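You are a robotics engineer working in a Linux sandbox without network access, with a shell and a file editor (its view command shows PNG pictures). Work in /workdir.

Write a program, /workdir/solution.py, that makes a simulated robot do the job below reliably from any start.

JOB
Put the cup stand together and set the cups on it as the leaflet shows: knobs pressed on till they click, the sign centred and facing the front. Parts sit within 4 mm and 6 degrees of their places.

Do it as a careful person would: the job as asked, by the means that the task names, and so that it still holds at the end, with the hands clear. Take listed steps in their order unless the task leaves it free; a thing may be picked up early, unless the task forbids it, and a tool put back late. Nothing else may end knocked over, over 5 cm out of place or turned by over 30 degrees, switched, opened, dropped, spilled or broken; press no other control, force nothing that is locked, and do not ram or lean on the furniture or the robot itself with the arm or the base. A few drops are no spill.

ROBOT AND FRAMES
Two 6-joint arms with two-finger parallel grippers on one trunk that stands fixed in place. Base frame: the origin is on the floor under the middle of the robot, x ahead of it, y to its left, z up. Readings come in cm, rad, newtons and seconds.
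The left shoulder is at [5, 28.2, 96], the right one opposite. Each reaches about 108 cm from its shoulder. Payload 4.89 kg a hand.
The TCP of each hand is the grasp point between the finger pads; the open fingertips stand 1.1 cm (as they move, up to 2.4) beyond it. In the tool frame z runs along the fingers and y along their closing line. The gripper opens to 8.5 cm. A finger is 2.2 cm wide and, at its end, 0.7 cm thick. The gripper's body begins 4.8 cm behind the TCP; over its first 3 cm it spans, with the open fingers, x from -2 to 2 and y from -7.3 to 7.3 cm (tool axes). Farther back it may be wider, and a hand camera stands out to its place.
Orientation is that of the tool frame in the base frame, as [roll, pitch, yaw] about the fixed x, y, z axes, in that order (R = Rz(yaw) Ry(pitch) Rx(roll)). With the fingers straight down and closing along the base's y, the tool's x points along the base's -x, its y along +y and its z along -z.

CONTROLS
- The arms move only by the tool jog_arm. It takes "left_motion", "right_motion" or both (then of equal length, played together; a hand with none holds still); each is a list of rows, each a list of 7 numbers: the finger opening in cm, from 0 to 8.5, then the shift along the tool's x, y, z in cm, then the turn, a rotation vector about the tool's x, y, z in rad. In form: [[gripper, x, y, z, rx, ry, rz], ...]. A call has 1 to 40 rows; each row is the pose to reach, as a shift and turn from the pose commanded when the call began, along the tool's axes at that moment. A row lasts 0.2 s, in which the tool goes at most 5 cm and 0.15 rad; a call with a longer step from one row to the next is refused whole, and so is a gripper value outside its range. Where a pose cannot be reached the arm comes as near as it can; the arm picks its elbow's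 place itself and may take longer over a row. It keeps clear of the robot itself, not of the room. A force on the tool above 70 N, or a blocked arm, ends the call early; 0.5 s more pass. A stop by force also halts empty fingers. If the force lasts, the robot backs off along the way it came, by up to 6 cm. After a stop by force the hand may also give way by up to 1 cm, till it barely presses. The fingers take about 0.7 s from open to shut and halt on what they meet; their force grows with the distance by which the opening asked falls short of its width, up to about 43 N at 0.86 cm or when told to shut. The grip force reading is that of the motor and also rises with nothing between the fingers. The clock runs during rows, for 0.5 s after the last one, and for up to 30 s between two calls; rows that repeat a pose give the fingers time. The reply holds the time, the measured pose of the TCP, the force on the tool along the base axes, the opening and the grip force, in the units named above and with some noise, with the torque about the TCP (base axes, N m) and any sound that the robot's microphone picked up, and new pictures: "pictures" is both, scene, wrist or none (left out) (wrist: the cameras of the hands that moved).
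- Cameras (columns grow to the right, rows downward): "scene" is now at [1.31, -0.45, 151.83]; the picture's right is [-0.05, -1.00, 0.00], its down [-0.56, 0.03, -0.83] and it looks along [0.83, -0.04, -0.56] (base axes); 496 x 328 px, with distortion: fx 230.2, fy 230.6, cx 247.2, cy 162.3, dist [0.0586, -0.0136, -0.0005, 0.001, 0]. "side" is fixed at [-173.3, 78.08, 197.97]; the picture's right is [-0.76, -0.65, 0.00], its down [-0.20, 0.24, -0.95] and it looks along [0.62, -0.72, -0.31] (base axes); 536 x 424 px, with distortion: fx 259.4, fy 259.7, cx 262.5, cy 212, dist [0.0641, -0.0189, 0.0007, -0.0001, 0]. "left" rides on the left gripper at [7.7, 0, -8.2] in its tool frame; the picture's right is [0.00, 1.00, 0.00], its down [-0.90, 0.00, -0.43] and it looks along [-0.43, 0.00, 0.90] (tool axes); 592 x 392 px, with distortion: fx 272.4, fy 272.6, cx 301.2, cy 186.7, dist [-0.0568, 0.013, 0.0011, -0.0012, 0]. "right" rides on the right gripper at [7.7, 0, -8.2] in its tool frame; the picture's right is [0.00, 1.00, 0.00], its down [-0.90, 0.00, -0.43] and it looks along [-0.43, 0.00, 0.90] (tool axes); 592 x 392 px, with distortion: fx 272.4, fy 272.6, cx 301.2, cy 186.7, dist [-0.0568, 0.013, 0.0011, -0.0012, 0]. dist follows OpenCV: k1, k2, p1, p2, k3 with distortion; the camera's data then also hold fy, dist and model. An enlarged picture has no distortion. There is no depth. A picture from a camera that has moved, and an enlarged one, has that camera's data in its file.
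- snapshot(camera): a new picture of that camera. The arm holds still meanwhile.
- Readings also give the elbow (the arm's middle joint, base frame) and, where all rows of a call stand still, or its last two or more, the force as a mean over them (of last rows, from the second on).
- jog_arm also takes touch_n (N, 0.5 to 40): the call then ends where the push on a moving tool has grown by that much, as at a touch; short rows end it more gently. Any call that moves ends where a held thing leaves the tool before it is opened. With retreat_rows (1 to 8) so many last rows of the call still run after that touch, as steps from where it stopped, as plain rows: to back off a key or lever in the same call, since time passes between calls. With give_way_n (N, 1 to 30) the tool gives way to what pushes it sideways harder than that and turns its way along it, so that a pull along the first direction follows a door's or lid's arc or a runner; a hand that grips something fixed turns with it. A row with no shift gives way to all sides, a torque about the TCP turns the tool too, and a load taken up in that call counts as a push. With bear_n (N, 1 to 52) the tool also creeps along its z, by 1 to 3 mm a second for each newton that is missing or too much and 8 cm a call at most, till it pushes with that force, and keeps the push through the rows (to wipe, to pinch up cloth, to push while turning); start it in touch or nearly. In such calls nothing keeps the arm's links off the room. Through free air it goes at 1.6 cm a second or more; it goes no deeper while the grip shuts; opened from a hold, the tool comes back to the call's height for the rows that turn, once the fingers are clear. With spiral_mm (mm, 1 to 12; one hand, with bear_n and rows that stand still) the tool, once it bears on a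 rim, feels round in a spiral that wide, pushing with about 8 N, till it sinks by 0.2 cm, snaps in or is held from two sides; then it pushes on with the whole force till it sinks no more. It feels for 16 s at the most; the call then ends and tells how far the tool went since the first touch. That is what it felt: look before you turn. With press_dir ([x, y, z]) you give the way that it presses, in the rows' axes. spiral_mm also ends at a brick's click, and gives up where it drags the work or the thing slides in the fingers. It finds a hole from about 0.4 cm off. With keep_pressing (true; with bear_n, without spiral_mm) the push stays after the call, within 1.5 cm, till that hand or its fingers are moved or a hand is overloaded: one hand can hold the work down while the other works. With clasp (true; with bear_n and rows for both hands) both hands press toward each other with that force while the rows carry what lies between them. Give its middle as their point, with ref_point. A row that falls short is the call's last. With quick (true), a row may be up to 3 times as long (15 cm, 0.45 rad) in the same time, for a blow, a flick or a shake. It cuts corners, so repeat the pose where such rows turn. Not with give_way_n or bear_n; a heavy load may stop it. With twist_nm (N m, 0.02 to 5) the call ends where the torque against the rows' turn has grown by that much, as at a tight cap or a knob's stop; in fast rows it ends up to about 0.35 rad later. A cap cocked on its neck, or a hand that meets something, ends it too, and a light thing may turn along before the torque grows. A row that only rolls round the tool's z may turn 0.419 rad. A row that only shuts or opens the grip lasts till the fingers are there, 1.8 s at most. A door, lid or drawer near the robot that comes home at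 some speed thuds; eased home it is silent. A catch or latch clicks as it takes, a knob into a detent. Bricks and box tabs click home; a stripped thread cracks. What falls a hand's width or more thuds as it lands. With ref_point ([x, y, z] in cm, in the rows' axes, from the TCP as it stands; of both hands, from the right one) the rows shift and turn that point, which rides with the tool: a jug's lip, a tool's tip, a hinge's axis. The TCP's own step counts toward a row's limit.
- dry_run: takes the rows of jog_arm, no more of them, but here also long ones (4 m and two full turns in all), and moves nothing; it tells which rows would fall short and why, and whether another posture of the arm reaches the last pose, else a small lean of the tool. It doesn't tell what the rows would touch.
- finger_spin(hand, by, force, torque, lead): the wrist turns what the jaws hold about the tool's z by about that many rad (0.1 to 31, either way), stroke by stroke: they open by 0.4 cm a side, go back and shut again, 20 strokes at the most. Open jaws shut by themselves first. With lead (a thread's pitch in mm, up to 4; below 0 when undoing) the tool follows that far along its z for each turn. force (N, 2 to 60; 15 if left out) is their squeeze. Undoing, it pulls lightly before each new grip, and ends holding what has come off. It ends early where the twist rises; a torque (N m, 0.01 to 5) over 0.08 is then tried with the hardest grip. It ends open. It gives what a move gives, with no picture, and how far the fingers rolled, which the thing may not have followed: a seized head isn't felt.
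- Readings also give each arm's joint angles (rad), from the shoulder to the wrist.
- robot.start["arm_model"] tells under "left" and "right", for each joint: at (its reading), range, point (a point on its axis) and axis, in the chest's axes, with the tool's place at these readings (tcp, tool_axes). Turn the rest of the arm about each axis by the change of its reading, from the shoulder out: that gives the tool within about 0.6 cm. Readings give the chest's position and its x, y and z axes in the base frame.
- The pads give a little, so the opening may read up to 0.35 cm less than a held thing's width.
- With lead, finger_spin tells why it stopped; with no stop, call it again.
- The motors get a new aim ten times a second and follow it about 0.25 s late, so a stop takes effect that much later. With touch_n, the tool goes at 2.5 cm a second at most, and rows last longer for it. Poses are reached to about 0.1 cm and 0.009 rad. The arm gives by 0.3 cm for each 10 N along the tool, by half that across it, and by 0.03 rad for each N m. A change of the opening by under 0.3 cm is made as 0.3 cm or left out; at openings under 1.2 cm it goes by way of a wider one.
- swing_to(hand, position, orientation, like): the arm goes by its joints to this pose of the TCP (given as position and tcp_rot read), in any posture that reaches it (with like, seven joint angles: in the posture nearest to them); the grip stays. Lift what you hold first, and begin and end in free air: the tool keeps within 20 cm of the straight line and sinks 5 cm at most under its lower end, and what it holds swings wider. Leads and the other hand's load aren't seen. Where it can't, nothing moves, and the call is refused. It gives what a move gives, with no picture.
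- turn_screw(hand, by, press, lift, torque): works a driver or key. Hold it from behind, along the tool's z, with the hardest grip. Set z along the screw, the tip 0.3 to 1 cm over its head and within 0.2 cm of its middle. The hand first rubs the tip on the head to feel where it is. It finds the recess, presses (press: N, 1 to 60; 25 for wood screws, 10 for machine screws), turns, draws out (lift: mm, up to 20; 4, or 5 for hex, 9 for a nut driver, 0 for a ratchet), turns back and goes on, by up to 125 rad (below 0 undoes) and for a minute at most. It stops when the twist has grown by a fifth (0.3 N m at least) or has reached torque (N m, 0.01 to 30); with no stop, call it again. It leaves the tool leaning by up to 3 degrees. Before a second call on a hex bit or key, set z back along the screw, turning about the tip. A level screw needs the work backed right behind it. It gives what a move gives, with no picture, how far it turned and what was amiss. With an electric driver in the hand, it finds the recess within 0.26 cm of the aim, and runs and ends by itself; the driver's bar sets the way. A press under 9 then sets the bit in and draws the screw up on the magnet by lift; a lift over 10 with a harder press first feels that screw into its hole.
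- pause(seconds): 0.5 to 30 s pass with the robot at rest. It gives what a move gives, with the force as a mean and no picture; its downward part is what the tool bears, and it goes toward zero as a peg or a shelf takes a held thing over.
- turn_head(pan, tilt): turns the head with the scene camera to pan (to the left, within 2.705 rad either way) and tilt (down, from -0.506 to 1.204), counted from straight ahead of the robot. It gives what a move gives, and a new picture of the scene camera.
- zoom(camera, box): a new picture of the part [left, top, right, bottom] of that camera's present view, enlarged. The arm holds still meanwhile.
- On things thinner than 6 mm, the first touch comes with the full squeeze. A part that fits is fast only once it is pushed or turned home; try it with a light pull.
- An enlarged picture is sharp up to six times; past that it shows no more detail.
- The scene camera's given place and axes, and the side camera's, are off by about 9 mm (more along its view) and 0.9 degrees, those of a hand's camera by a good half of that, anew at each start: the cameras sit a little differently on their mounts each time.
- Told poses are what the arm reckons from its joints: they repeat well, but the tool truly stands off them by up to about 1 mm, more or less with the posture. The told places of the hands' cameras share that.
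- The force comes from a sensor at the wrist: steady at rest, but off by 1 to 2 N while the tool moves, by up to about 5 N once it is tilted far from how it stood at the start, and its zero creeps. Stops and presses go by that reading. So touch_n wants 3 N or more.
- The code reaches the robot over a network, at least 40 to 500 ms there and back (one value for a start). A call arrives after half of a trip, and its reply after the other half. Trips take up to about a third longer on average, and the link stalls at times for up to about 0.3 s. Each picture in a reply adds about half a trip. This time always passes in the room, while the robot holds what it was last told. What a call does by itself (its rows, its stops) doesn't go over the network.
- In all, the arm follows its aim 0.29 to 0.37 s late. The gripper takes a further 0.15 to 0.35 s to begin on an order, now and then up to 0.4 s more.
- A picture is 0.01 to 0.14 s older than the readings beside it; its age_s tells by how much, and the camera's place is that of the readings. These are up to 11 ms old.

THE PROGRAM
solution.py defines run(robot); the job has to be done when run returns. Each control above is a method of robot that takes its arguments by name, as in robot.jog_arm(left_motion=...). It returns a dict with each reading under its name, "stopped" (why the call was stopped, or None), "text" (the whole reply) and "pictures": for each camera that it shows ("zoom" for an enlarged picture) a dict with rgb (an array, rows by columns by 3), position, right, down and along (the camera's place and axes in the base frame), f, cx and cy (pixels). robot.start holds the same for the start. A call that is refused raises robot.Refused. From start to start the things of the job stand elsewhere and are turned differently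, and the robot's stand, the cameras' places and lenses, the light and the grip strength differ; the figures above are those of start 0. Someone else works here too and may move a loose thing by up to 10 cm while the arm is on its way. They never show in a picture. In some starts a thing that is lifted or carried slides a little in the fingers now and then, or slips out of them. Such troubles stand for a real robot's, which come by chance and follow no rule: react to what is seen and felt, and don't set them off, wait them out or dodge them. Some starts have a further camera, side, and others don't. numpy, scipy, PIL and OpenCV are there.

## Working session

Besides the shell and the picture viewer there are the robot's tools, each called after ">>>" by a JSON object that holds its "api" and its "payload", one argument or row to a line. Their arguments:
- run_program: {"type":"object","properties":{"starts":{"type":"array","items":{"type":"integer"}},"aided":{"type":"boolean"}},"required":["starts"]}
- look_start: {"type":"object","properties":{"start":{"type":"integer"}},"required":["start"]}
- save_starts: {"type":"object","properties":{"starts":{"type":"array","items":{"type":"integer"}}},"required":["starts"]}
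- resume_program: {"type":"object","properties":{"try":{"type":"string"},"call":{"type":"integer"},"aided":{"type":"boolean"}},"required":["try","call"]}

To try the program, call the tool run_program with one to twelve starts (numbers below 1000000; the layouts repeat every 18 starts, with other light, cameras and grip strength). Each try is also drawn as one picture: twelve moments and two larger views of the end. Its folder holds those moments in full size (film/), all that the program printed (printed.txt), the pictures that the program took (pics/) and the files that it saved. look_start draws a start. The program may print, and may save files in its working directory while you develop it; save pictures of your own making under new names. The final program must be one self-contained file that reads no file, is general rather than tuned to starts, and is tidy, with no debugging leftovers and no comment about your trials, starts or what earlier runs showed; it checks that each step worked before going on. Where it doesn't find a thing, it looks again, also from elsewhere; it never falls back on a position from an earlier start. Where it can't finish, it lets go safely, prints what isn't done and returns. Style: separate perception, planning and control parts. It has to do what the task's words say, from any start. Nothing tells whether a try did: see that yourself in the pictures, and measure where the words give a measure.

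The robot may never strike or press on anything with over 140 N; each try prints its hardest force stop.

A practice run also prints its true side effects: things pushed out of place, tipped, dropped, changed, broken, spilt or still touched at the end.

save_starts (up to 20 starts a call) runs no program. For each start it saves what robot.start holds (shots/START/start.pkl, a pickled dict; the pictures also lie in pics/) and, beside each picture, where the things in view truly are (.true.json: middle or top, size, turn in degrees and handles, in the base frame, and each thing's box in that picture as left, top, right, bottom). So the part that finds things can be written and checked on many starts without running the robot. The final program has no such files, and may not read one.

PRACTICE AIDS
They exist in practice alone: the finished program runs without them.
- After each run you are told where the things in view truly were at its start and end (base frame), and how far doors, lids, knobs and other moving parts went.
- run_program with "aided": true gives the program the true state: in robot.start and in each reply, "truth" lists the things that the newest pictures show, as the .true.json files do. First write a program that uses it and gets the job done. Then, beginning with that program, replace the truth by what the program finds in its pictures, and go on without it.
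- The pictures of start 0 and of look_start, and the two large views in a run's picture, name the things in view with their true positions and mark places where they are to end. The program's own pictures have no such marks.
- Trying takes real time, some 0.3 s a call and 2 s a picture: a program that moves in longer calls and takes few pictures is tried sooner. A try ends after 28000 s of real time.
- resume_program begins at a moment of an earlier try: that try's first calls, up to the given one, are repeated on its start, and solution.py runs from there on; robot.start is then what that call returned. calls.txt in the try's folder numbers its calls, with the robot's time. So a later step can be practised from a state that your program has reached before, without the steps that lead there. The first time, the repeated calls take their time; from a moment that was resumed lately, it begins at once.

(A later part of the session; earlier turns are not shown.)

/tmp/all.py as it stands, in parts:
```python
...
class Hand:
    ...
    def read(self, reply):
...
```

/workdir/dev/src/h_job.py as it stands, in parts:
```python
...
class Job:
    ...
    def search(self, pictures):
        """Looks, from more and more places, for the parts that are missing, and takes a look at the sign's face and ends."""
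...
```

```bash
cd /workdir/dev && cat wrap.py; cd ../runs; for r in 02[0-7]_*; do if [ -f $r/dev.log ]; then n=$(grep -c SETBACK $r/dev.log); [ $n -gt 0 ] && echo "$r: $(grep SETBACK $r/dev.log | cut -c9-60 | head -4 | tr '\n' ';')"; fi; done
```

```text
# ======== DEV ========
import os, time, pickle, traceback, sys
from PIL import Image
np.set_printoptions(precision=2, suppress=True, linewidth=200)
_LOG = open("dev.log", "w"); _N = [0, 0]; _JOB = []; _Q = [False]
def _log(*a): print(*a, file=_LOG, flush=True)
def _six(T): return np.r_[T[:3, 3], np.degrees(turn_vector(T[:3, :3]))]
class _Robot:
    def __init__(s, r): s._r = r; s.start = r.start; s.Refused = r.Refused
    def __getattr__(s, k):
        f = getattr(s._r, k)
        def g(*a, **kw):
            r = f(*a, **kw); _N[0] += 1
            if k == "jog_arm":
                side = "left" if "left_motion" in kw else "right"; m = kw[side + "_motion"]
                o = {a: b for a, b in kw.items() if "motion" not in a and a not in ("pictures", "press_dir")}
                extra = {a: b for a, b in r.items() if not a.startswith(("left_", "right_", "chest", "head")) and a not in ("t", "text", "pictures", "stopped", "truth") and "joints allow" not in a and "stopped in" not in a}
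                _log(f" {'~' if _Q[0] else '#'}{_N[0]} t{r['t']:.0f} {side[0]} n{len(m)} g{m[-1][0]:.1f}", o or "", "->", np.array(r[side + "_position"]), "op", r[side + "_opening"], "F", r[side + "_wrist_force"], "T", r[side + "_wrist_torque"], (r["stopped"] or "").split("; the commanded")[0].replace("the force on the tool changed by as much as was asked", "TOUCH"), extra or "")
            elif k not in ("zoom", "snapshot"): _log(f" #{_N[0]} {k}", kw, r.get("stopped"))
            return r
        return g
def _overlay(p, things, others):
    im = (255 * np.clip(p.rgb * (110 / p.rgb.mean()) / 255, 0, 1) ** .8).astype(np.uint8); k = 900 / im.shape[1]
    im = cv2.resize(im, None, fx=k, fy=k, interpolation=cv2.INTER_CUBIC)
    r = visible_edges(things, others, p, p.pose[:3, 3])
    for u in p.pixels(r[:, MID]) if len(r) else []:
        cv2.circle(im, tuple(int(v) for v in np.round(((u + .5) * k - .5) * 16)), 24, (0, 255, 0), -1, cv2.LINE_AA, 4)
    return im
def _dump(things): return [(t.shape.name, t.pose.copy(), t.colour) for t in things]
_track, _fit, _last = track, fit, [None]
def fit(*a, **k):
    _last[0] = _fit(*a, **k); return _last[0]
def track(scene, things, pictures, spread, slack, pivot=None, guesses=()):
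    before = things[0].pose.copy(); P = before if pivot is None else pivot.copy()
    ok = _track(scene, things, pictures, spread, slack, pivot, guesses); m = _last[0]; _N[1] += 1
    if guesses and ok: m = _fit(things, pictures, (.01,) * 3 + (.001,) * 3, .1, scene.others(*things))
    name = f"f{_N[1]:03d}_{things[0].shape.name.replace(' ', '')}"
    _log(f"  {name} #{_N[0]} sup {m.support:.2f}/{m.weakest:.2f} n {m.seen:.0f} d", _six(inverse(P) @ (things[0].pose @ inverse(before) if ok else m.motion) @ P), "OK" if ok else "BAD")
    shown = things if ok else [t.moved(m.motion) for t in things]
    Image.fromarray(_overlay(pictures[-1], shown, scene.others(*things))).save(name + ".jpg", quality=80)
    return ok
_tl = track_load
def track_load(scene, thing, pictures, pads):
    before = thing.pose.copy(); ok = _tl(scene, thing, pictures, pads); _N[1] += 1
    m = _fit([thing], pictures, (.01,) * 3 + (.001,) * 3, .1, scene.others(thing), pads)
    name = f"f{_N[1]:03d}_held{thing.shape.name}"
    _log(f"  {name} #{_N[0]} sup {m.support:.2f}/{m.weakest:.2f} n {m.seen:.0f} d", _six(inverse(pads) @ thing.pose @ inverse(before) @ pads), "OK" if ok else "BAD")
    Image.fromarray(_overlay(pictures[-1], [thing], scene.others(thing))).save(name + ".jpg", quality=80)
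    return ok
_lower = Job.lower
def _low(self, hand, home, depth):
    _Q[0] = True; a = hand.pose @ hand.hold; n = _N[0]
    try: h = _lower(self, hand, home, depth)
    finally: _Q[0] = False
    b = home @ hand.hold
    _log(f"  peck #{n}-{_N[0]} at", (a[:3, 3] - b[:3, 3]) @ self.scene.base.pose[:3, :3], f"h {h:.2f} end", ((hand.pose @ hand.hold)[:3, 3] - b[:3, 3]) @ self.scene.base.pose[:3, :3], "F", hand.force, f"Ty {hand.torque @ hand.pose[:3, 1]:.2f}", "T" if hand.stopped else "")
    return h
Job.lower = _low
def _trace(name):
    f = getattr(Job, name)
    def g(self, *a, **k):
        d = []
        for x in a:
            if isinstance(x, Transfer): d.append(f"{x.thing.name} {x.hand.side} cost {x.cost:.1f} grip {x.grip.pose[:3, 3]} tilt {math.acos(min(1, -x.grip.pose[2, 2])):.2f}")
            if isinstance(x, Seat): d.append(f"{x.name} {x.pose[:3, 3]}")
            if isinstance(x, np.ndarray) and x.shape == (4, 4): d.append(str(x[:3, 3]))
        _log(name.upper(), *d)
        if name == "search" and self.scene.last_seen: _save(self)
        if name == "insert": home = self.aim(*a); place = self.scene.place_of(a[1]); hold = a[0].hold.copy(); n0 = _N[0]
        try:
            r = f(self, *a, **k)
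            if name == "insert": _log("  SEATED", a[1].shape.name, a[0].side, r, _N[0] - n0, (a[0].pose[:3, 3] - home[:3, 3]) @ place[:3, :3], "toolx", (home[:3, 0] @ place[:3, :3]))
            if name == "insert" and not r: _SET.append(f"#{_N[0]} retry {a[1].name}")
        except Setback as e:
            if not hasattr(e, "told"):
                e.told = 1; _log("SETBACK", e); _SET.append(f"#{_N[0]} {e}"[:100])
                if len([s for s in _SET if "retry" not in s]) > _MAXSET: raise RuntimeError("too many setbacks")
            raise
        if name in ("fill", "survey", "look_again"): _save(self)
        if name in ("survey", "look_again"): _log("  things", len(self.scene.things), "missing", sorted({s.name for s in self.scene.seats if missing(self.scene, s)}), "empty", sum(not s.part for s in self.scene.seats))
        if name == "survey": _log("  base", _six(self.scene.base.pose), [_six(h.mount) for h in self.hands])
        if name == "fill" and a[0].shape in (POST, SIGN): _log("  misfit", np.array(misfit(a[0].part, self.scene.place_of(a[0]))) * (1, 57.3) if a[0].part else None)
        return r
    setattr(Job, name, g)
_SET = []
def _save(job):
    sc = job.scene
    pickle.dump(dict(table=sc.table, bare=sc.bare, height=sc.height, centre=sc.centre, leaflet=sc.leaflet and sc.leaflet.pose, things=_dump(sc.things), last_seen=sc.last_seen,
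                     parts=[sc.things.index(s.part) if s.part else None for s in sc.seats], base=sc.things.index(sc.base),
                     hands=[(h.mount, h.table_tint, h.lens, h.grip) for h in job.hands], n=_N[0]), open(f"state_{_N[0]}.pkl", "wb"))
def _restore(job, path):
    D = pickle.load(open(path, "rb")); sc = job.scene = Scene(D["height"]); sc.table = D["table"]; sc.centre = D["centre"]; sc.bare = D["bare"]
    names = {s.name: s for s in (BASE, SIDE, SHELF, KNOB, POST, SIGN, CUP, RACK, HOLDER)}
    sc.leaflet = Thing(LEAFLET, D["leaflet"]); sc.things = [Thing(names[n], rigid(P), c) for n, P, c in D["things"]]; sc.base = sc.things[D["base"]]
    for s, k in zip(sc.seats, D["parts"]): s.part = None if k is None else sc.things[k]
    for h, (m, t, l, g) in zip(job.hands, D["hands"]): h.mount, h.table_tint, h.lens, h.grip = m, t, l, g
    _N[0] = D["n"]
_RESUME = None; _MAXSET = 6
for _n in ("survey", "take", "lift", "set_aside", "place_base", "fill", "line_up", "insert", "put_down", "lay_down", "bring", "search", "sits_well", "look_again", "find_strays", "look_from_higher", "hand_over"):
    if hasattr(Job, _n): _trace(_n)
_init = Job.__init__
def _new(self, robot):
    if _RESUME: robot.start = dict(robot.start, pictures={"left": None, "right": None})
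    _init(self, robot); _JOB.append(self)
    if _RESUME: _restore(self, _RESUME)
Job.__init__ = _new
_run = run
def run(robot):
    t0 = time.time()
    try: _run(_Robot(robot))
    except Exception:
        _log(traceback.format_exc()); print(traceback.format_exc()[-150:])
    sc = _JOB[0].scene
    print("calls", _N[0], "real", round(time.time() - t0), "setbacks", _SET)
    if sc and sc.things: pickle.dump((sc.table, sc.leaflet and sc.leaflet.pose, _dump(sc.things), [h.mount for h in _JOB[0].hands]), open("scene.pkl", "wb"))
_ident = identify
def identify(scene, thing, pictures):
    a = _six(thing.pose); r = _ident(scene, thing, pictures); _log("  identify", thing.name, a, "->", _six(thing.pose), r); return r
_face = face_shows
def face_shows(*a):
    r = _face(*a); _log("  face", r); return r
_gone = is_gone
def is_gone(scene, thing, pictures):
    r = _gone(scene, thing, pictures); _log("  gone?", thing.name, thing.pose[:3, 3], f"{_last[0].support:.2f} {_last[0].seen:.0f}", r); return r
020_start115: the shelf is not where it was;stopped in row 7 (left hand): the held thing left th;the sign does not go in;the sign cannot be set down;
020_start117: the shelf did not come up;
020_start119: stopped in row 3 (left hand): the force on the tool ;
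020_start130: the base is not where it was;stopped in row 13 (right hand): the force on the too;the post cannot be set down;stopped in row 14 (right hand): the force on the too;
020_start131: the side is not seen to sit well;
021_start115: the knob cannot be set down;the shelf did not come up;stopped in row 6 (left hand): the held thing left th;
021_start130: the shelf is not where it was;stopped in row 14 (left hand): the held thing left t;the shelf cannot be brought to its seat;the shelf cannot be brought to its seat;
021_start134: the shelf did not come up;the shelf is not where it was;stopped in row 6 (left hand): the held thing left th;
021_start138: the knob is not where it was;
021_start140: the knob is not where it was;the side is not seen to sit well;
021_start142: there is no room to set a knob aside;there is no room to set a knob aside;there is no room to set a knob aside;there is no room to set a knob aside;
021_start143: stopped in row 16 (right hand): the held thing left ;a post was not found;a post was not found;a post was not found;
021_start145: the shelf is not where it was;stopped in row 8 (left hand): the held thing left th;the sign is not seen to sit well;
022_start146: the knob is not where it was;dropped;stopped in row 7 (right hand): the held thing left t;dropped;
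022_start147: the shelf is not where it was;stopped in row 5 (left hand): the held thing left th;stopped in row 12 (left hand): the held thing left t;dropped;
022_start148: dropped;stopped in row 5 (right hand): the held thing left t;dropped;dropped;
022_start149: the knob has left the fingers;dropped;dropped;dropped;
022_start150: the shelf is not where it was;dropped;dropped;a sign was not found;
022_start151: dropped;a post was not found;a post was not found;the post cannot be brought to its seat;
022_start152: dropped;dropped;dropped;
022_start153: the knob cannot be set down;a knob cannot be set aside;a knob cannot be set aside;a knob cannot be set aside;
022_start154: the knob is not where it was;dropped;a post was not found;a post was not found;
022_start155: the shelf is not where it was;dropped;dropped;a sign was not found;
022_start156: dropped;dropped;the shelf cannot be brought to its seat;the shelf cannot be brought to its seat;
022_start157: the shelf is not where it was;dropped;dropped;a sign was not found;
023_start158: stopped in row 7 (right hand): the held thing left t;the knob cannot be brought to its seat;the knob cannot be brought to its seat;the knob cannot be brought to its seat;
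023_start162: the arm fell short;a shelf was not found;the shelf is not where it was;a shelf was not found;
023_start163: the knob is not where it was;
023_start164: stopped in row 6 (right hand): the held thing left t;
023_start165: the knob is not where it was;stopped in row 6 (left hand): the held thing left th;
023_start166: the knob is not where it was;the knob has left the fingers;the knob cannot be brought to its seat;
023_start167: the knob is not where it was;
023_start168: the side is not seen to sit well;
024_start170: the knob has left the fingers;the knob is not where it was;
024_start171: the knob is not where it was;stopped in row 14 (right hand): the force on the too;stopped in row 7 (right hand): the force on the tool;
024_start172: the knob is not where it was;a knob lies where it cannot be taken well;
024_start174: the knob is not where it was;
024_start176: stopped in row 12 (left hand): the held thing left t;stopped in row 16 (right hand): the held thing left ;the base is not where it was;the side is not seen to sit well;
024_start177: the shelf is not where it was;
024_start178: the knob is not where it was;stopped in row 9 (left hand): the held thing left th;
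024_start179: the knob is not where it was;
024_start180: stopped in row 7 (right hand): the held thing left t;a knob was not found;a knob was not found;a knob was not found;
025_start183: the fingers missed the knob;
025_start184: stopped in row 14 (right hand): the force on the too;
025_start185: the knob did not come up;stopped in row 9 (left hand): the held thing left th;
025_start186: the knob is not where it was;
025_start188: the shelf is not where it was;
025_start189: the shelf is not where it was;
025_start192: there is no free way;there is no free way;there is no free way;there is no free way;
025_start193: stopped in row 7 (left hand): the held thing left th;
027_start205: stopped in row 8 (left hand): the held thing left th;the sign does not go in;stopped in row 8 (right hand): the force on the tool;
027_start206: the shelf and its seat cannot be made out;the shelf found nothing to rest on;the shelf found nothing to rest on;the shelf found nothing to rest on;
027_start208: the shelf is not seen to sit well;
027_start209: a sign lies where it cannot be taken well;a sign lies where it cannot be taken well;a sign lies where it cannot be taken well;a sign lies where it cannot be taken well;
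027_start211: stopped in row 5 (right hand): the held thing left t;
027_start212: the base was not found;the base was not found;the base was not found;the base was not found;
027_start215: stopped in row 3 (right hand): the held thing left t;the shelf is not where it was;a knob was not found;a knob was not found;
027_start217: the knob is not where it was;
027_start219: stopped in row 5 (left hand): the held thing left th;
```

```bash
cd /workdir/runs && python - <<'E'
import glob,re
for r in sorted(glob.glob('01[6-9]_*')+glob.glob('02[013457]_*')):
    try: L=open(r+'/dev.log').read().split('\n')
    except: continue
    part=None
    for i,l in enumerate(L):
        m=re.match(r'TAKE (.*?) (left|right) cost',l)
        if m: part=m.group(1)
        if l.startswith('SETBACK') and re.search('held thing left|has left the fingers|did not come up|nothing to rest',l):
            prev=[x for x in L[:i] if re.match(r' [#~]\d+ t',x)][-1]
            pos=re.search(r'-> (\[.*?\])',prev).group(1)
            nxt=[x for x in L[i:i+200] if x.startswith('  identify') and x.endswith('True')]
            print(r,part,prev.split()[0],pos,'|',re.sub(' +',' ',nxt[0].split('->')[1])[:60] if nxt else None)
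E
```

```text
016_start113 side #130 [78.84 -2.55 85.64] | None
016_start120 side #76 [83.67 -2.79 85.63] | None
018_start117 side #133 [65.03 -2.7  89.32] |  [65.19 -6.62 74.21 -0.07 -0.33 1.66] True
020_start115 shelf #230 [84.42 21.28 91.54] |  [86.51 21.2 72.97 -0.37 0.07 2.88] True
020_start117 shelf #255 [84.35 17.8  78.42] |  [ 86.21 17.92 73.15 0.43 -0.24 -178.05] True
021_start115 shelf #264 [82.76 11.94 78.13] |  [84.67 11.83 73.04 -0.36 0.04 -0.01] True
021_start115 shelf #295 [82.73 11.87 87.82] |  [84.77 11.8 73. -0.51 -0. 0.49] True
021_start130 shelf #243 [80.37 14.82 92.45] |  [ 83.64 20.14 74.3 178.33 -14.8 -0.28] True
021_start134 shelf #237 [77.76 25.69 78.17] |  [79.69 26.04 72.99 -0.25 -0.06 1.21] True
021_start134 shelf #309 [77.6  26.01 87.72] |  [79.65 26.02 72.99 0.49 -0.06 -1.54] True
021_start143 post #355 [ 82.73 -18.26 108.19] | None
021_start145 shelf #256 [80.89 31.98 92.07] |  [82.7 32.08 73.06 -0.34 -0.01 -1.24] True
023_start158 knob #330 [ 70.89 -14.43  90.22] |  [ 77.28 -15.7 74. 109.53 35.35 -107.29] True
023_start164 shelf #195 [78.3  15.39 88.96] |  [ 80.61 15.05 73.1 -0.29 -0.15 174.17] True
023_start165 shelf #239 [81.76 41.19 88.56] |  [83.46 41.27 73.05 0.1 -0. -2.23] True
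023_start166 knob #306 [ 81.53 -12.69  86.89] |  [ 69.87 18.77 73.88 67.59 74.56 -72. ] True
024_start170 knob #110 [69.57 41.97 76.95] |  [ 68.81 5.97 73.94 127.12 11.07 -121.86] True
024_start176 knob #58 [ 71.36 -12.12  78.64] |  [ 70.29 -16.1 73.82 -26.65 86.81 34.32] True
024_start176 knob #104 [ 71.09 -13.27  92.68] | None
024_start178 knob #129 [73.15  7.   81.67] |  [ 76.78 -7.06 73.84 45.74 80.42 -50.29] True
024_start180 knob #73 [66.26 -4.64 88.67] | None
025_start185 knob #92 [ 76.75 -10.3   78.73] |  [75.26 -7.44 73.34 -0.25 -1.34 0.71] True
025_start185 knob #124 [73.26  6.38 80.44] |  [ 70.65 0.17 73.79 -49.82 75.57 53.46] True
025_start193 shelf #195 [78.4  20.55 79.79] |  [ 80.58 26.85 73.07 0.14 -0.16 -176.87] True
027_start205 shelf #217 [82.63 12.02 88.93] |  [84.87 12.02 73.05 -0.29 -0.03 -1.75] True
027_start206 shelf #228 [78.15 -0.99 81.61] | None
027_start206 shelf #264 [78.19 -0.82 81.66] | None
027_start206 shelf #297 [78.22 -0.77 81.72] | None
027_start206 shelf #335 [78.25 -0.72 81.82] | None
027_start206 shelf #372 [78.23 -0.83 81.68] | None
027_start206 shelf #407 [78.16 -0.9  81.8 ] | None
027_start211 side #173 [ 95.35 -19.16  89.08] |  [ 93.1 -22.09 74.91 2.56 -2.68 -89.28] True
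027_start215 knob #42 [64.39 10.82 76.99] | None
027_start219 shelf #243 [75.15 27.52 81.24] |  [76.82 31.7 73.04 0.41 -0.03 2.33] True
```

```bash
cd /workdir; dev/show.sh 027_start215 34 46 all | cut -c1-200; echo; dev/show.sh 024_start170 100 114 all | cut -c1-200; echo; dev/show.sh 023_start166 296 310 all | cut -c1-200; echo;  dev/show.sh 024_start178 120 131 all | cut -c1-200; sed -n 40,100p dev/src/b_parts.py
```

```text
 f001_sign #34 sup 1.00/1.00 n 110 d [-0.08 0. 0. 0. 0. -0.08] OK
 things 23 missing [] empty 20
 base [ 85.45 -2.31 73.02 0. 0. -84.14] [array([ 0.67, 0.15, 1.15, -0.03, -0.38, -0.07]), array([-0.23, 0.06, -0.23, -0.05, 0.48, 0.52])]
FILL side [-10. -1.5 1.2]
PLACE_BASE
SET_ASIDE knob right cost 0.1 grip [0. 0. 2.64] tilt 0.00
TAKE knob right cost 0.1 grip [0. 0. 2.64] tilt 0.00
 #35 t119 r n4 g3.5 -> [ 56.34 -25.19 93.77] op 3.53 F [-1.1, -0.7, 0.9] T [0.09, -0.07, 0.03]
 #36 t136 r n10 g3.5 {'touch_n': 12.5} -> [67.65 9.2 80.16] op 3.53 F [0.3, -0.7, 0.2] T [0.11, 0.04, 0.0]
 f002_knob #37 sup 1.00/1.00 n 24 d [-0.05 0.05 0. 0. 0. 0.6 ] OK
 #38 t138 r n3 g3.5 -> [67.65 9.17 78.67] op 3.53 F [-0.1, -0.5, 0.5] T [0.07, 0.0, 0.0]
 #39 t140 r n7 g3.5 {'touch_n': 5.0} -> [67.73 9.17 75.69] op 3.53 F [-0.1, -0.2, 0.2] T [0.03, 0.0, -0.01]
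 #40 t142 r n1 g0.0 -> [67.72 9.17 75.68] op 1.79 F [0.2, -0.3, 0.2] T [0.05, 0.05, -0.01]
LIFT
 #41 t144 r n7 g0.0 -> [67.74 9.17 78.68] op 1.79 F [0.0, -0.2, -0.4] T [0.03, 0.01, -0.02]
PUT_DOWN [64.4 10.8 73.02]
 #42 t146 r n3 g0.0 {'touch_n': 12.5} -> [64.39 10.82 76.99] op 0.0 F [0.3, -0.3, 0.4] T [0.04, 0.06, 0.0] stopped in row 3 (right hand): the held thing left the tool
SETBACK stopped in row 3 (right hand): the held thing left the tool; the commanded pose is now the measured one
LAY_DOWN
 #43 t148 r n1 g0.0 -> [64.39 10.82 76.99] op 0.0 F [0.1, -0.5, 0.3] T [0.08, 0.02, 0.01] {'heard': 'thud, thud'}
 #44 t149 r n1 g3.5 -> [64.39 10.82 76.99] op 3.5 F [0.2, -0.6, 0.6] T [0.1, 0.04, 0.0]
 #45 t151 r n6 g3.5 -> [64.39 10.79 81.5 ] op 3.5 F [-0.1, -0.2, -0.5] T [0.03, -0.02, -0.01]
LAY_DOWN
LOOK_AGAIN
 #46 t156 r n17 g3.5 -> [ 49.93 -41.96 114.03] op 3.5 F [-0.2, 0.2, -0.1] T [-0.02, 0.0, -0.03]

 f013_knob #100 sup 1.00/1.00 n 24 d [ 0.07 -0. 0. 0. 0. -4.64] OK
SET_ASIDE knob left cost 0.5 grip [0. 0. 2.64] tilt 0.00
TAKE knob left cost 0.5 grip [0. 0. 2.64] tilt 0.00
 #101 t266 r n14 g3.5 -> [ 50.03 -42.06 114.02] op 3.52 F [0.6, 0.6, -0.7] T [-0.08, 0.08, -0.01]
 #102 t269 l n9 g3.5 -> [62.45 20.9 93.95] op 3.48 F [-0.1, 0.2, 0.0] T [-0.04, -0.01, 0.0]
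 #103 t279 l n6 g3.5 {'touch_n': 12.5} -> [71.11 6.65 80.09] op 3.48 F [0.3, -0.4, 0.1] T [0.07, 0.05, 0.01]
 f014_knob #104 sup 1.00/1.00 n 24 d [-0.05 0.09 0. 0. 0. -2.63] OK
 #105 t280 l n3 g3.5 -> [71. 6.64 78.69] op 3.48 F [0.0, 0.4, 1.0] T [-0.05, 0.0, 0.02]
 #106 t283 l n7 g3.5 {'touch_n': 5.0} -> [71.02 6.67 75.7 ] op 3.48 F [0.1, 0.3, 0.2] T [-0.04, 0.03, 0.0]
 #107 t284 l n1 g0.0 -> [71.02 6.67 75.71] op 1.72 F [0.2, 0.2, 0.9] T [-0.04, 0.04, 0.0]
LIFT
 #108 t287 l n7 g0.0 -> [71.01 6.67 78.68] op 1.72 F [0.0, -0.1, 0.2] T [0.01, 0.02, -0.01]
PUT_DOWN [69.6 42. 73.02]
 #109 t294 l n29 g0.0 -> [69.6 41.97 81.77] op 1.44 F [0.0, -0.1, 0.4] T [0.01, 0.01, 0.0]
 #110 t296 l n3 g0.0 {'touch_n': 12.5} -> [69.57 41.97 76.95] op 1.44 F [0.1, -0.4, 0.3] T [0.05, 0.03, 0.03]
SETBACK the knob has left the fingers
 #112 t298 l n1 g0.0 -> [69.56 41.97 76.95] op 1.44 F [0.0, -0.2, 0.3] T [0.03, 0.0, 0.02]
LAY_DOWN
 #113 t304 l n24 g0.0 -> [67.79 7.2 81.52] op 1.44 F [-0.2, 0.1, -0.4] T [0.02, 0.01, 0.0]
 #114 t306 l n2 g0.0 {'touch_n': 12.5} -> [67.62 7.2 78.7 ] op 1.44 F [0.5, -0.4, 0.6] T [0.07, 0.07, 0.01]

 #296 t752 l n6 g3.5 -> [81.48 7.18 88.53] op 3.52 F [-0.1, 0.1, -0.2] T [-0.02, -0.04, -0.02]
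FILL knob [10. -1.5 8.9]
BRING knob right cost 3.2 grip [0. 0. 2.64] tilt 0.00 knob [10. -1.5 8.9]
TAKE knob right cost 3.2 grip [0. 0. 2.64] tilt 0.00
 #297 t757 l n16 g3.5 -> [ 49.94 42.03 113.82] op 3.52 F [0.7, 1.3, 1.1] T [-0.17, 0.12, -0.06]
 #298 t759 r n8 g3.5 -> [ 58.65 -23.67 95.13] op 3.47 F [-0.1, -1.5, -0.1] T [0.24, -0.01, 0.04]
 #299 t769 r n6 g3.5 {'touch_n': 12.5} -> [65.18 -9.24 80.13] op 3.47 F [0.9, -0.6, -0.5] T [0.1, 0.13, 0.03]
 f078_knob #300 sup 1.00/1.00 n 24 d [-0.04 -0.09 0. 0. 0. -2.24] OK
 #301 t770 r n3 g3.5 -> [65.07 -9.25 78.66] op 3.47 F [0.5, -1.0, -0.4] T [0.16, 0.07, 0.04]
 #302 t772 r n7 g3.5 {'touch_n': 5.0} -> [65.06 -9.23 75.67] op 3.47 F [0.6, 0.0, 0.0] T [0.02, 0.06, 0.03]
 #303 t774 r n1 g0.0 -> [65.06 -9.23 75.68] op 1.76 F [0.4, -0.2, 0.3] T [0.05, 0.04, 0.05]
LIFT
 #304 t776 r n7 g0.0 -> [65.07 -9.24 78.68] op 1.76 F [0.4, -0.7, -0.8] T [0.1, 0.04, 0.0]
 #305 t780 r n16 g0.0 -> [ 81.42 -12.79 89.84] op 1.47 F [-0.1, -0.5, -0.4] T [0.07, -0.02, 0.03]
 #306 t782 r n2 g0.0 {'touch_n': 12.5} -> [ 81.53 -12.69 86.89] op 1.47 F [0.7, -0.7, 0.3] T [0.11, 0.07, 0.03]
LINE_UP knob [10. -1.5 8.9]
SETBACK the knob has left the fingers
LAY_DOWN
 #308 t783 r n1 g0.0 -> [ 81.53 -12.7 86.91] op 1.47 F [0.5, -0.8, -0.2] T [0.11, 0.05, 0.02]
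LAY_DOWN
 #309 t788 r n20 g0.0 -> [70.1 17.66 89.83] op 1.47 F [0.1, -1.3, -0.6] T [0.19, 0.02, 0.02]
 #310 t794 r n6 g0.0 {'touch_n': 12.5} -> [69.97 17.58 78.63] op 1.47 F [0.3, -0.8, 0.0] T [0.14, 0.04, 0.04]

 #120 t341 l n1 g3.5 -> [69.3 24.79 75.72] op 3.51 F [-0.2, -0.2, 0.2] T [0.03, -0.04, -0.01]
 #121 t343 l n6 g3.5 -> [69.32 24.82 80.25] op 3.51 F [0.4, 0.4, -0.1] T [-0.05, 0.03, -0.03]
 f034_knob #122 sup 1.00/1.00 n 24 d [0.06 0.02 0. 0. 0. 0.55] OK
SET_ASIDE knob left cost 0.6 grip [0. 0. 2.64] tilt 0.00
TAKE knob left cost 0.6 grip [0. 0. 2.64] tilt 0.00
 #123 t350 l n20 g3.5 -> [74.39 -5.48 80.02] op 3.51 F [0.3, 0.0, 0.1] T [0.01, 0.03, -0.02]
 f035_knob #124 sup 1.00/1.00 n 24 d [ 0.02 0.07 0. 0. 0. -0.28] OK
 #125 t352 l n3 g3.5 -> [74.42 -5.38 78.67] op 3.51 F [-0.3, 0.0, 0.2] T [0.0, -0.06, 0.0]
 #126 t353 l n6 g3.5 {'touch_n': 5.0} -> [74.42 -5.49 75.7 ] op 3.51 F [0.4, 0.0, 0.3] T [0.01, 0.03, -0.01]
 #127 t355 l n1 g0.0 -> [74.41 -5.41 75.7 ] op 1.77 F [-0.2, 0.3, -0.1] T [-0.03, -0.06, -0.02]
LIFT
 #128 t357 l n7 g0.0 -> [74.43 -5.41 78.66] op 1.77 F [-0.1, -0.1, -0.5] T [0.02, -0.03, -0.02]
PUT_DOWN [70.4 35.2 73.03]
 #129 t360 l n24 g0.0 -> [73.15 7. 81.67] op 0.0 F [0.3, -0.3, 0.3] T [0.07, 0.02, -0.01] stopped in row 9 (left hand): the held thing left the tool
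SETBACK stopped in row 9 (left hand): the held thing left the tool; the commanded pose is now the measured one
 #130 t361 l n1 g0.0 -> [73.15 7. 81.67] op 0.0 F [0.4, 0.0, -0.1] T [0.01, 0.03, -0.02]
 #131 t362 l n1 g3.5 -> [73.15 7. 81.67] op 3.48 F [0.5, -0.3, -0.2] T [0.06, 0.05, -0.01]
def make_knob():
    profile = [(0.89, 0), (0.89, 1.6), (0.86, 1.75), (0.77, 1.88), (0.65, 1.97), (0.5, 2.0)]
    return Shape("knob", Solid.round(0.9, 0, 2), lathes=[((0, 0, 0), profile, 1)],
                 screen=Solid.round(0.7, 0.05, 1.8), symmetry=24)


def make_post():
    outline = [(-0.8, 0), (0.8, 0), (0.8, 19), (0.28, 19), (0.28, 19 - SLOT_DEPTH),
               (-0.28, 19 - SLOT_DEPTH), (-0.28, 19), (-0.8, 19)]
    across = (-0.8, 0.8)
    solid = Solid.of((across, across, (0, 19 - SLOT_DEPTH)), (across, (-0.8, -0.28), (0, 19)),
                     (across, (0.28, 0.8), (0, 19)))
    return Shape("post", solid, stress_ends(prism_edges(outline, 0, *across, bevel=0.03, step=0.7), 2), symmetry=2)


def make_sign():
    section, front = ((-0.25, 0.25), (0, 5.5)), (0, -1, 0)
    border = [edge((x + 0.05 * side, -0.25, 0.5), (x + 0.05 * side, -0.25, 5), front, front, (side, 0, 0), 1, step=0.5)
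              for x in (-12.06, 12.06) for side in (-1, 1)]
    edges = np.vstack([stress_ends(box_edges((-12.45, 12.45), *section, bevel=0.01), 0), *border])
    return Shape("sign", Solid.of(((-12.5, 12.5), *section)), edges)


def make_cup():
    profile = [(1.48, 0), (1.48, 0.35), (2.2, 1.3), (2.5, 3.0), (2.48, 3.1), (2.38, 3.2)]
    near_lip = ring_edges((0, 0, 3.17), 2.21, wall=1, cap=0, count=30)
    return Shape("cup", Solid.round(2.5, 0, 3.2), near_lip, [((0, 0, 0), profile, 0, 1.0, 48)],
                 Solid.round(1.75, 1.0, 2.6), symmetry=24)


def make_block(name, size):
    return Shape(name, Solid.of(size), box_edges(*size))


BASE, SIDE, SHELF, KNOB, POST, SIGN, CUP = (
    make_base(), make_side(), make_shelf(), make_knob(), make_post(), make_sign(), make_cup())
RACK = make_block("rack", ((-5.2, 5.2), (-16, 10), (0, 2.5)))
HOLDER = make_block("sign holder", ((-13.5, 13.5), (-1.8, 1.8), (0, 1.8)))
LEAFLET_FOOT = make_block("leaflet", ((-21.5, 21.5), (-2, 2), (0, 0.4)))
LEAFLET = Shape("leaflet", Solid.of(((-21, 21), (0, 4), (0, 30))).moved(pose((0, -2, 0), turn((-0.4, 0, 0)))))

# What comes packed in the rack and in the holder, and where.
PACKED = {
    RACK: [(SIDE, shift(x, 0, 1.5)) for x in (-2.8, 2.8)] + [(POST, shift(x, -13, 0.5)) for x in (-2.8, 2.8)],
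    HOLDER: [(SIGN, shift(0, 0, 0.6))],
}


def resting(shape, roll=0.0, pitch=0.0, spin=0.0):
    """The pose in which the part, turned so, lies on a level surface with its middle over the origin."""
    place = pose(rotation=turn((roll, pitch, 0)) @ turn((0, 0, spin)))
    corners = apply(place, shape.corners)
    return shift(*-(corners.min(0) + corners.max(0))[:2] / 2, -corners[:, 2].min()) @ place


# The ways in which a part may come to lie besides upright.
FALLEN = {
    SIDE: [resting(SIDE, pitch=QUARTER), resting(SIDE, pitch=-QUARTER)],
    SHELF: [resting(SHELF, pitch=math.pi)],
    KNOB: [resting(KNOB, pitch=QUARTER)],
    POST: [resting(POST, pitch=QUARTER), resting(POST, pitch=QUARTER, spin=QUARTER)],
```

```bash
cd /workdir; grep -n "SETBACK" runs/027_start205/dev.log; awk '/^FILL sign/{f=1} f' runs/027_start205/dev.log | grep -v "^ ~" | sed 's/  */ /g' | cut -c1-190 | awk '/^FILL cup/{exit} {print}' | grep -v "^ f0.*\(cup\|knob\)" | head -120
```

```text
270:SETBACK stopped in row 8 (left hand): the held thing left the tool; the commanded pose is now the measured one
665:SETBACK the sign does not go in
672:SETBACK stopped in row 8 (right hand): the force on the tool changed by as much as was asked; the commanded pose now lies on the row's line, as far along as the tool got
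FILL sign [ 0. 9.7 17.15]
BRING sign right cost 7.8 grip [6.26 0. 4.13] tilt 0.45 sign [ 0. 9.7 17.15]
TAKE sign right cost 7.8 grip [6.26 0. 4.13] tilt 0.45
 #442 t1213 r n22 g2.2 -> [ 73.83 -40.07 103.83] op 2.21 F [-0.2, -0.6, 1.9] T [-0.08, 0.02, -0.03] 
 #443 t1215 r n6 g2.2 -> [ 71.79 -42.25 96.02] op 2.21 F [-1.7, -0.6, 1.7] T [-0.05, -0.18, -0.14] 
 #444 t1221 r n4 g2.2 {'touch_n': 12.5} -> [ 71.79 -42.26 82.16] op 2.21 F [-1.1, -0.4, 1.2] T [-0.06, -0.13, -0.08] 
 f096_sign #445 sup 0.95/0.95 n 42 d [0. 0.02 0. 0. 0. 0.07] OK
 #446 t1223 r n3 g2.2 -> [ 71.83 -42.28 80.7 ] op 2.21 F [-1.0, -0.8, 1.5] T [-0.03, -0.1, -0.08] 
 #447 t1225 r n6 g2.2 {'touch_n': 5.0} -> [ 71.82 -42.3 77.77] op 2.21 F [-1.0, -0.3, 2.5] T [-0.16, -0.09, -0.09] 
 #448 t1227 r n1 g0.0 -> [ 71.81 -42.3 77.76] op 0.48 F [-1.0, -0.5, 2.2] T [-0.09, -0.11, -0.09] 
LIFT
 #449 t1229 r n7 g0.0 -> [ 71.8 -42.3 80.57] op 0.48 F [-1.3, -1.2, 0.6] T [0.05, -0.13, -0.14] 
 #450 t1237 r n31 g0.0 -> [ 92.06 -14.27 97.88] op 0.48 F [-0.5, -0.7, 1.3] T [-0.06, -0.04, -0.05] 
LINE_UP sign [ 0. 9.7 17.15]
 f097_heldsign #451 sup 0.60/0.57 n 20 d [ 0. 0.02 -0. -0. 0. 0.02] OK
 f098_base #451 sup 0.91/0.89 n 381 d [-0. -0.02 0. 0. 0. -0.14] OK
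 #452 t1239 r n2 g0.0 -> [ 92.03 -14.26 97.73] op 0.48 F [-0.2, -1.0, 1.0] T [-0.01, 0.02, -0.02] 
 #453 t1240 r n3 g0.0 -> [ 92.04 -14.24 97.83] op 0.48 F [-1.5, -0.8, 1.1] T [-0.04, -0.15, -0.12] 
INSERT sign [ 0. 9.7 17.15]
 #454 t1244 r n40 g0.0 {'touch_n': 5.0} -> [ 92.02 -14.25 96.73] op 0.48 F [-0.9, -1.1, 2.2] T [-0.01, -0.11, -0.08] stopped in row 14 (right hand): TOUCH 
 #455 t1261 r n2 g0.0 {'bear_n': 10, 'spiral_mm': 3} -> [ 92.24 -14.2 96.74] op 0.48 F [-1.2, -1.3, 9.2] T [-0.05, -0.01, -0.04] {'the right tool went since the first touch': [0.2, 0.05, 0.0
 #456 t1263 r n5 g0.0 {'bear_n': 12} -> [ 92.26 -14.24 96.74] op 0.48 F [-1.1, -1.2, 11.6] T [0.15, -0.01, -0.06] 
 #457 t1265 r n4 g0.0 -> [ 92.3 -14.18 97.22] op 0.48 F [-1.0, 0.1, 1.5] T [-0.17, -0.11, -0.11] 
 SEATED sign right False 4 [-0.07 0.27 2.96] toolx [-0.9 -0. 0.43]
LINE_UP sign [ 0. 9.7 17.15]
 f099_heldsign #458 sup 0.65/0.63 n 20 d [ 0. -0.03 -0. 0.01 0. -0.04] OK
 f100_base #458 sup 0.86/0.82 n 382 d [-0.03 0.01 0. 0. 0. -0.02] OK
 #459 t1267 r n4 g0.0 -> [ 92. -14.23 97.82] op 0.48 F [-1.7, -0.4, 0.8] T [-0.08, -0.19, -0.15] 
 #460 t1269 r n3 g0.0 -> [ 92.12 -14.26 97.77] op 0.48 F [-0.9, -0.4, 1.3] T [-0.12, -0.09, -0.1] 
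 f101_heldsign #461 sup 0.70/0.68 n 20 d [-0. -0.06 0. 0. 0. 0.05] OK
 f102_base #461 sup 0.91/0.88 n 379 d [ 0. -0.03 0. 0. 0. 0.04] OK
 #462 t1271 r n3 g0.0 -> [ 92.12 -14.24 97.79] op 0.48 F [-0.9, -0.6, 1.0] T [-0.05, -0.09, -0.09] 
 #463 t1272 r n2 g0.0 -> [ 92.03 -14.23 97.9 ] op 0.48 F [-0.9, -0.4, 1.3] T [-0.1, -0.09, -0.09] 
 #464 t1274 r n3 g0.0 -> [ 92.12 -14.16 97.75] op 0.48 F [-0.7, -1.3, 1.4] T [0.01, -0.06, -0.1] 
INSERT sign [ 0. 9.7 17.15]
 #465 t1277 r n40 g0.0 {'touch_n': 5.0} -> [ 92.1 -14.21 96.73] op 0.48 F [-1.0, -0.2, 2.2] T [-0.15, -0.08, -0.09] stopped in row 13 (right hand): TOUCH 
 #466 t1294 r n2 g0.0 {'bear_n': 10, 'spiral_mm': 3} -> [ 92.15 -13.96 96.74] op 0.48 F [-1.6, -1.1, 8.8] T [-0.11, -0.11, -0.11] {'the right tool went since the first touch': [0.05, 0.25, 0
 #467 t1296 r n5 g0.0 {'bear_n': 12} -> [ 92.11 -14.02 96.74] op 0.48 F [-1.6, -1.2, 11.8] T [-0.22, -0.14, -0.13] 
 #468 t1298 r n4 g0.0 -> [ 92.15 -13.89 97.23] op 0.48 F [-1.2, -1.2, 0.9] T [0.02, -0.11, -0.12] 
 SEATED sign right False 4 [-0.34 0.04 2.97] toolx [-0.9 -0. 0.43]
LINE_UP sign [ 0. 9.7 17.15]
 f103_heldsign #469 sup 0.70/0.68 n 20 d [-0. -0.01 0. -0. 0. 0. ] OK
 f104_base #469 sup 0.93/0.91 n 371 d [ 0.02 0.01 0. 0. 0. -0.03] OK
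 #470 t1300 r n4 g0.0 -> [ 92.11 -14.24 97.84] op 0.48 F [-0.8, -0.2, 1.4] T [-0.14, -0.06, -0.09] 
 f105_heldsign #471 sup 0.70/0.68 n 20 d [ 0. -0.01 -0. 0.03 0.01 0.04] OK
 f106_base #471 sup 0.92/0.89 n 376 d [-0.03 -0.01 0. 0. 0. -0. ] OK
 #472 t1302 r n2 g0.0 -> [ 92.1 -14.23 97.82] op 0.48 F [-1.2, -0.4, 2.0] T [-0.17, -0.13, -0.12] 
INSERT sign [ 0. 9.7 17.15]
 #473 t1306 r n40 g0.0 {'touch_n': 5.0} -> [ 92.11 -14.22 96.72] op 0.48 F [-0.7, -0.4, 3.0] T [-0.17, -0.05, -0.07] stopped in row 14 (right hand): TOUCH 
 #474 t1323 r n2 g0.0 {'bear_n': 10, 'spiral_mm': 3} -> [ 92.11 -14. 96.72] op 0.48 F [-0.9, -1.6, 11.1] T [-0.08, -0.04, -0.08] {'the right tool went since the first touch': [0.0, 0.23, 0.0
 #475 t1325 r n5 g0.0 {'bear_n': 12} -> [ 92.16 -14.02 96.72] op 0.48 F [-1.4, -1.8, 12.1] T [0.13, -0.06, -0.08] 
 #476 t1327 r n4 g0.0 -> [ 92.08 -13.96 97.24] op 0.48 F [-1.1, -0.5, 1.3] T [-0.09, -0.1, -0.11] 
 SEATED sign right False 4 [-0.25 -0.04 2.98] toolx [-0.9 -0. 0.43]
SETBACK the sign does not go in
LAY_DOWN
 #477 t1328 r n1 g0.0 -> [ 92.09 -13.97 97.25] op 0.48 F [-0.7, -0.7, 1.1] T [-0.06, -0.05, -0.08] 
 #478 t1330 r n4 g0.0 -> [ 92.05 -13.97 100.27] op 0.48 F [-1.2, -1.6, 0.5] T [0.1, -0.1, -0.12] 
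PUT_DOWN [ 71.94 -36.01 73.59]
 #479 t1336 r n23 g0.0 -> [ 72.03 -42.32 94.61] op 0.48 F [-1.0, -1.8, 1.3] T [0.08, -0.11, -0.09] 
 #480 t1342 r n8 g0.0 {'touch_n': 12.5} -> [ 71.92 -42.26 81.33] op 0.48 F [-1.4, 0.0, 2.5] T [0.07, -0.17, -0.14] stopped in row 8 (right hand): TOUCH 
SETBACK stopped in row 8 (right hand): the force on the tool changed by as much as was asked; the commanded pose now lies on the row's line, as far along as the tool got
LAY_DOWN
 #481 t1351 r n34 g0.0 -> [79.74 15.85 92.68] op 0.48 F [-1.3, -0.9, 0.9] T [-0.02, -0.14, -0.13] 
 #482 t1357 r n7 g0.0 {'touch_n': 12.5} -> [79.89 15.68 80.09] op 0.48 F [-0.5, -0.9, 1.1] T [-0.03, -0.04, -0.06] 
 #483 t1358 r n14 g0.0 {'touch_n': 5.0} -> [79.91 15.67 79.5 ] op 0.48 F [-1.0, -1.2, 2.1] T [0.1, -0.12, -0.07] stopped in row 5 (right hand): TOUCH 
 #484 t1360 r n1 g0.8 -> [79.91 15.67 79.51] op 0.81 F [-0.7, -0.6, 1.5] T [-0.04, -0.05, -0.06] 
 #485 t1362 r n1 g2.2 -> [79.9 15.67 79.5 ] op 2.21 F [-0.8, -0.8, 1.2] T [0.0, -0.07, -0.07] 
 #486 t1364 r n6 g2.2 -> [79.92 15.68 84.02] op 2.21 F [-0.6, -1.6, 0.9] T [0.11, -0.02, -0.07] 
LOOK_AGAIN
 #487 t1371 r n33 g2.2 -> [ 50.41 -42.06 114.34] op 2.21 F [0.6, -1.0, -0.3] T [0.14, 0.08, 0.03] 
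 #488 t1373 l n4 g3.5 -> [ 58.01 36.94 113.97] op 3.52 F [-0.1, 1.2, 0.7] T [-0.14, 0.01, -0.02] 
 #490 t1376 l n10 g3.5 -> [ 62.09 9.05 114.11] op 3.52 F [0.0, 0.6, -0.3] T [-0.07, 0.0, 0.0] 
 #492 t1380 l n12 g3.5 -> [ 49.78 42.04 114.18] op 3.52 F [0.3, 0.6, 0.8] T [-0.07, 0.04, 0.01] 
 #493 t1382 r n4 g2.2 -> [ 57.99 -47. 113.96] op 2.21 F [0.0, -1.1, 0.7] T [0.13, 0.02, 0.04] 
 #495 t1385 r n10 g2.2 -> [ 62.07 -19. 114.06] op 2.21 F [0.8, -1.0, 1.0] T [0.13, 0.15, 0.03] 
 f107_base #496 sup 0.90/0.86 n 2858 d [0.09 0.09 0. 0. 0. 0.25] OK
 f108_rack #496 sup 0.93/0.83 n 222 d [ 0.03 -0.01 0. 0. 0. -0.05] OK
 f109_signholder #496 sup 0.78/0.68 n 252 d [-0.11 0.12 0. 0. 0. -0.45] OK
 gone? side [80.95 2.04 74.19] 0.95 129 False
 gone? side [ 80.85 -17.95 74.19] 0.92 121 False
 gone? shelf [74.9 -7.93 77.19] 0.90 424 False
 gone? shelf [80.9 -7.96 80.69] 0.91 421 False
 gone? shelf [86.9 -7.98 84.19] 0.93 366 False
 gone? post [92.2 2.03 73.36] 0.87 146 False
 gone? post [ 92.1 -17.95 73.35] 0.83 184 False
 f110_cup #496 sup 0.84/0.81 n 143 d [ 0.03 -0.13 0. 0. 0. -0.3 ] OK
 f111_cup #496 sup 0.77/0.73 n 169 d [0.01 0.01 0. 0. 0. 0.03] OK
 f112_cup #496 sup 0.86/0.81 n 171 d [ 0. 0.06 0. 0. 0. -1.1 ] OK
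 f113_cup #496 sup 0.87/0.81 n 163 d [ 0.03 -0.02 0. 0. 0. -3.37] OK
 f114_cup #496 sup 0.67/0.63 n 176 d [ 0.02 -0.01 0. 0. 0. -5.51] OK
 f115_cup #496 sup 0.74/0.64 n 176 d [-0.09 0.01 0. 0. 0. -0.89] OK
SEARCH
FIND_STRAYS sign [ 0. 9.7 17.15]
 #497 t1418 r n10 g2.2 -> [ 49.96 -42.02 114. ] op 2.21 F [0.8, -1.1, 0.2] T [0.14, 0.12, 0.05] 
 #498 t1421 l n11 g3.5 -> [76.66 21.94 95.68] op 3.52 F [-0.4, 1.2, 0.0] T [-0.13, -0.07, -0.01] 
 #500 t1425 l n13 g3.5 -> [78.49 25.59 96.39] op 3.52 F [-0.5, 0.7, -0.5] T [-0.09, -0.07, 0.03] 
 #502 t1431 l n24 g3.5 -> [76.85 16.93 95.84] op 3.52 F [0.2, 1.1, -0.4] T [-0.1, -0.02, -0.04] 
 f116_sign #503 sup 1.00/1.00 n 315 d [ -0.01 -0.02 -0.06 -1.14 -3.71 -179.53] OK
 f117_sign #503 sup 1.00/1.00 n 315 d [ 0. 0. -0. 0. -0. -0.] OK
 identify sign [ 80.05 21.9 73.02 1.39 -2.57 -91.52] -> [80.03 21.91 72.96 -0.12 -0.12 88.89] True
 #504 t1437 l n14 g3.5 -> [67.58 21.95 97.3 ] op 3.52 F [0.6, 0.9, 0.8] T [-0.05, 0.13, -0.07] 
 face 0.3215923309326172
 f118_sign #505 sup 1.00/1.00 n 155 d [ 0.01 0. -0. 0. 0. 0.13] OK
 things 23 missing [] empty 7
FILL sign [ 0. 9.7 17.15]
BRING sign right cost 8.2 grip [6.26 0. 4.13] tilt 0.45 sign [ 0. 9.7 17.15]
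TAKE sign right cost 8.2 grip [6.26 0. 4.13] tilt 0.45
 #506 t1442 l n11 g3.5 -> [ 49.99 42.01 113.97] op 3.52 F [0.3, 1.3, 0.1] T [-0.16, 0.04, -0.06] 
 #507 t1450 r n36 g2.2 -> [79.88 15.64 95.27] op 2.21 F [-1.4, -1.5, 0.9] T [0.11, -0.15, -0.11] 
 #508 t1456 r n4 g2.2 {'touch_n': 12.5} -> [79.94 15.65 81.56] op 2.21 F [-0.8, -1.3, 0.9] T [0.07, -0.09, -0.07] 
 f119_sign #509 sup 0.93/0.93 n 42 d [-0.01 0.01 -0. -0. -0. -0.42] OK
 #510 t1458 r n3 g2.2 -> [79.94 15.68 80.2 ] op 2.21 F [-1.6, -1.5, 1.2] T [0.1, -0.17, -0.12] 
 #511 t1461 r n7 g2.2 {'touch_n': 5.0} -> [79.87 15.57 77.02] op 2.21 F [-1.4, -1.5, 1.3] T [0.07, -0.14, -0.11] 
 #512 t1462 r n1 g0.0 -> [79.88 15.57 77.04] op 0.48 F [-1.7, -1.5, 1.0] T [0.03, -0.14, -0.12] 
LIFT
 #513 t1465 r n7 g0.0 -> [79.85 15.59 79.81] op 0.48 F [-0.7, -1.4, 0.7] T [0.06, -0.06, -0.09] 
 #514 t1471 r n28 g0.0 -> [ 91.94 -14.26 97.94] op 0.48 F [-1.5, -2.0, 1.4] T [0.11, -0.17, -0.13] 
LINE_UP sign [ 0. 9.7 17.15]
 f120_heldsign #515 sup 1.00/1.00 n 20 d [ 0. -0.04 -0. -0.01 0.01 -0.01] OK
 f121_base #515 sup 0.92/0.89 n 376 d [-0.04 -0.07 0. 0. 0. -0.19] OK
```

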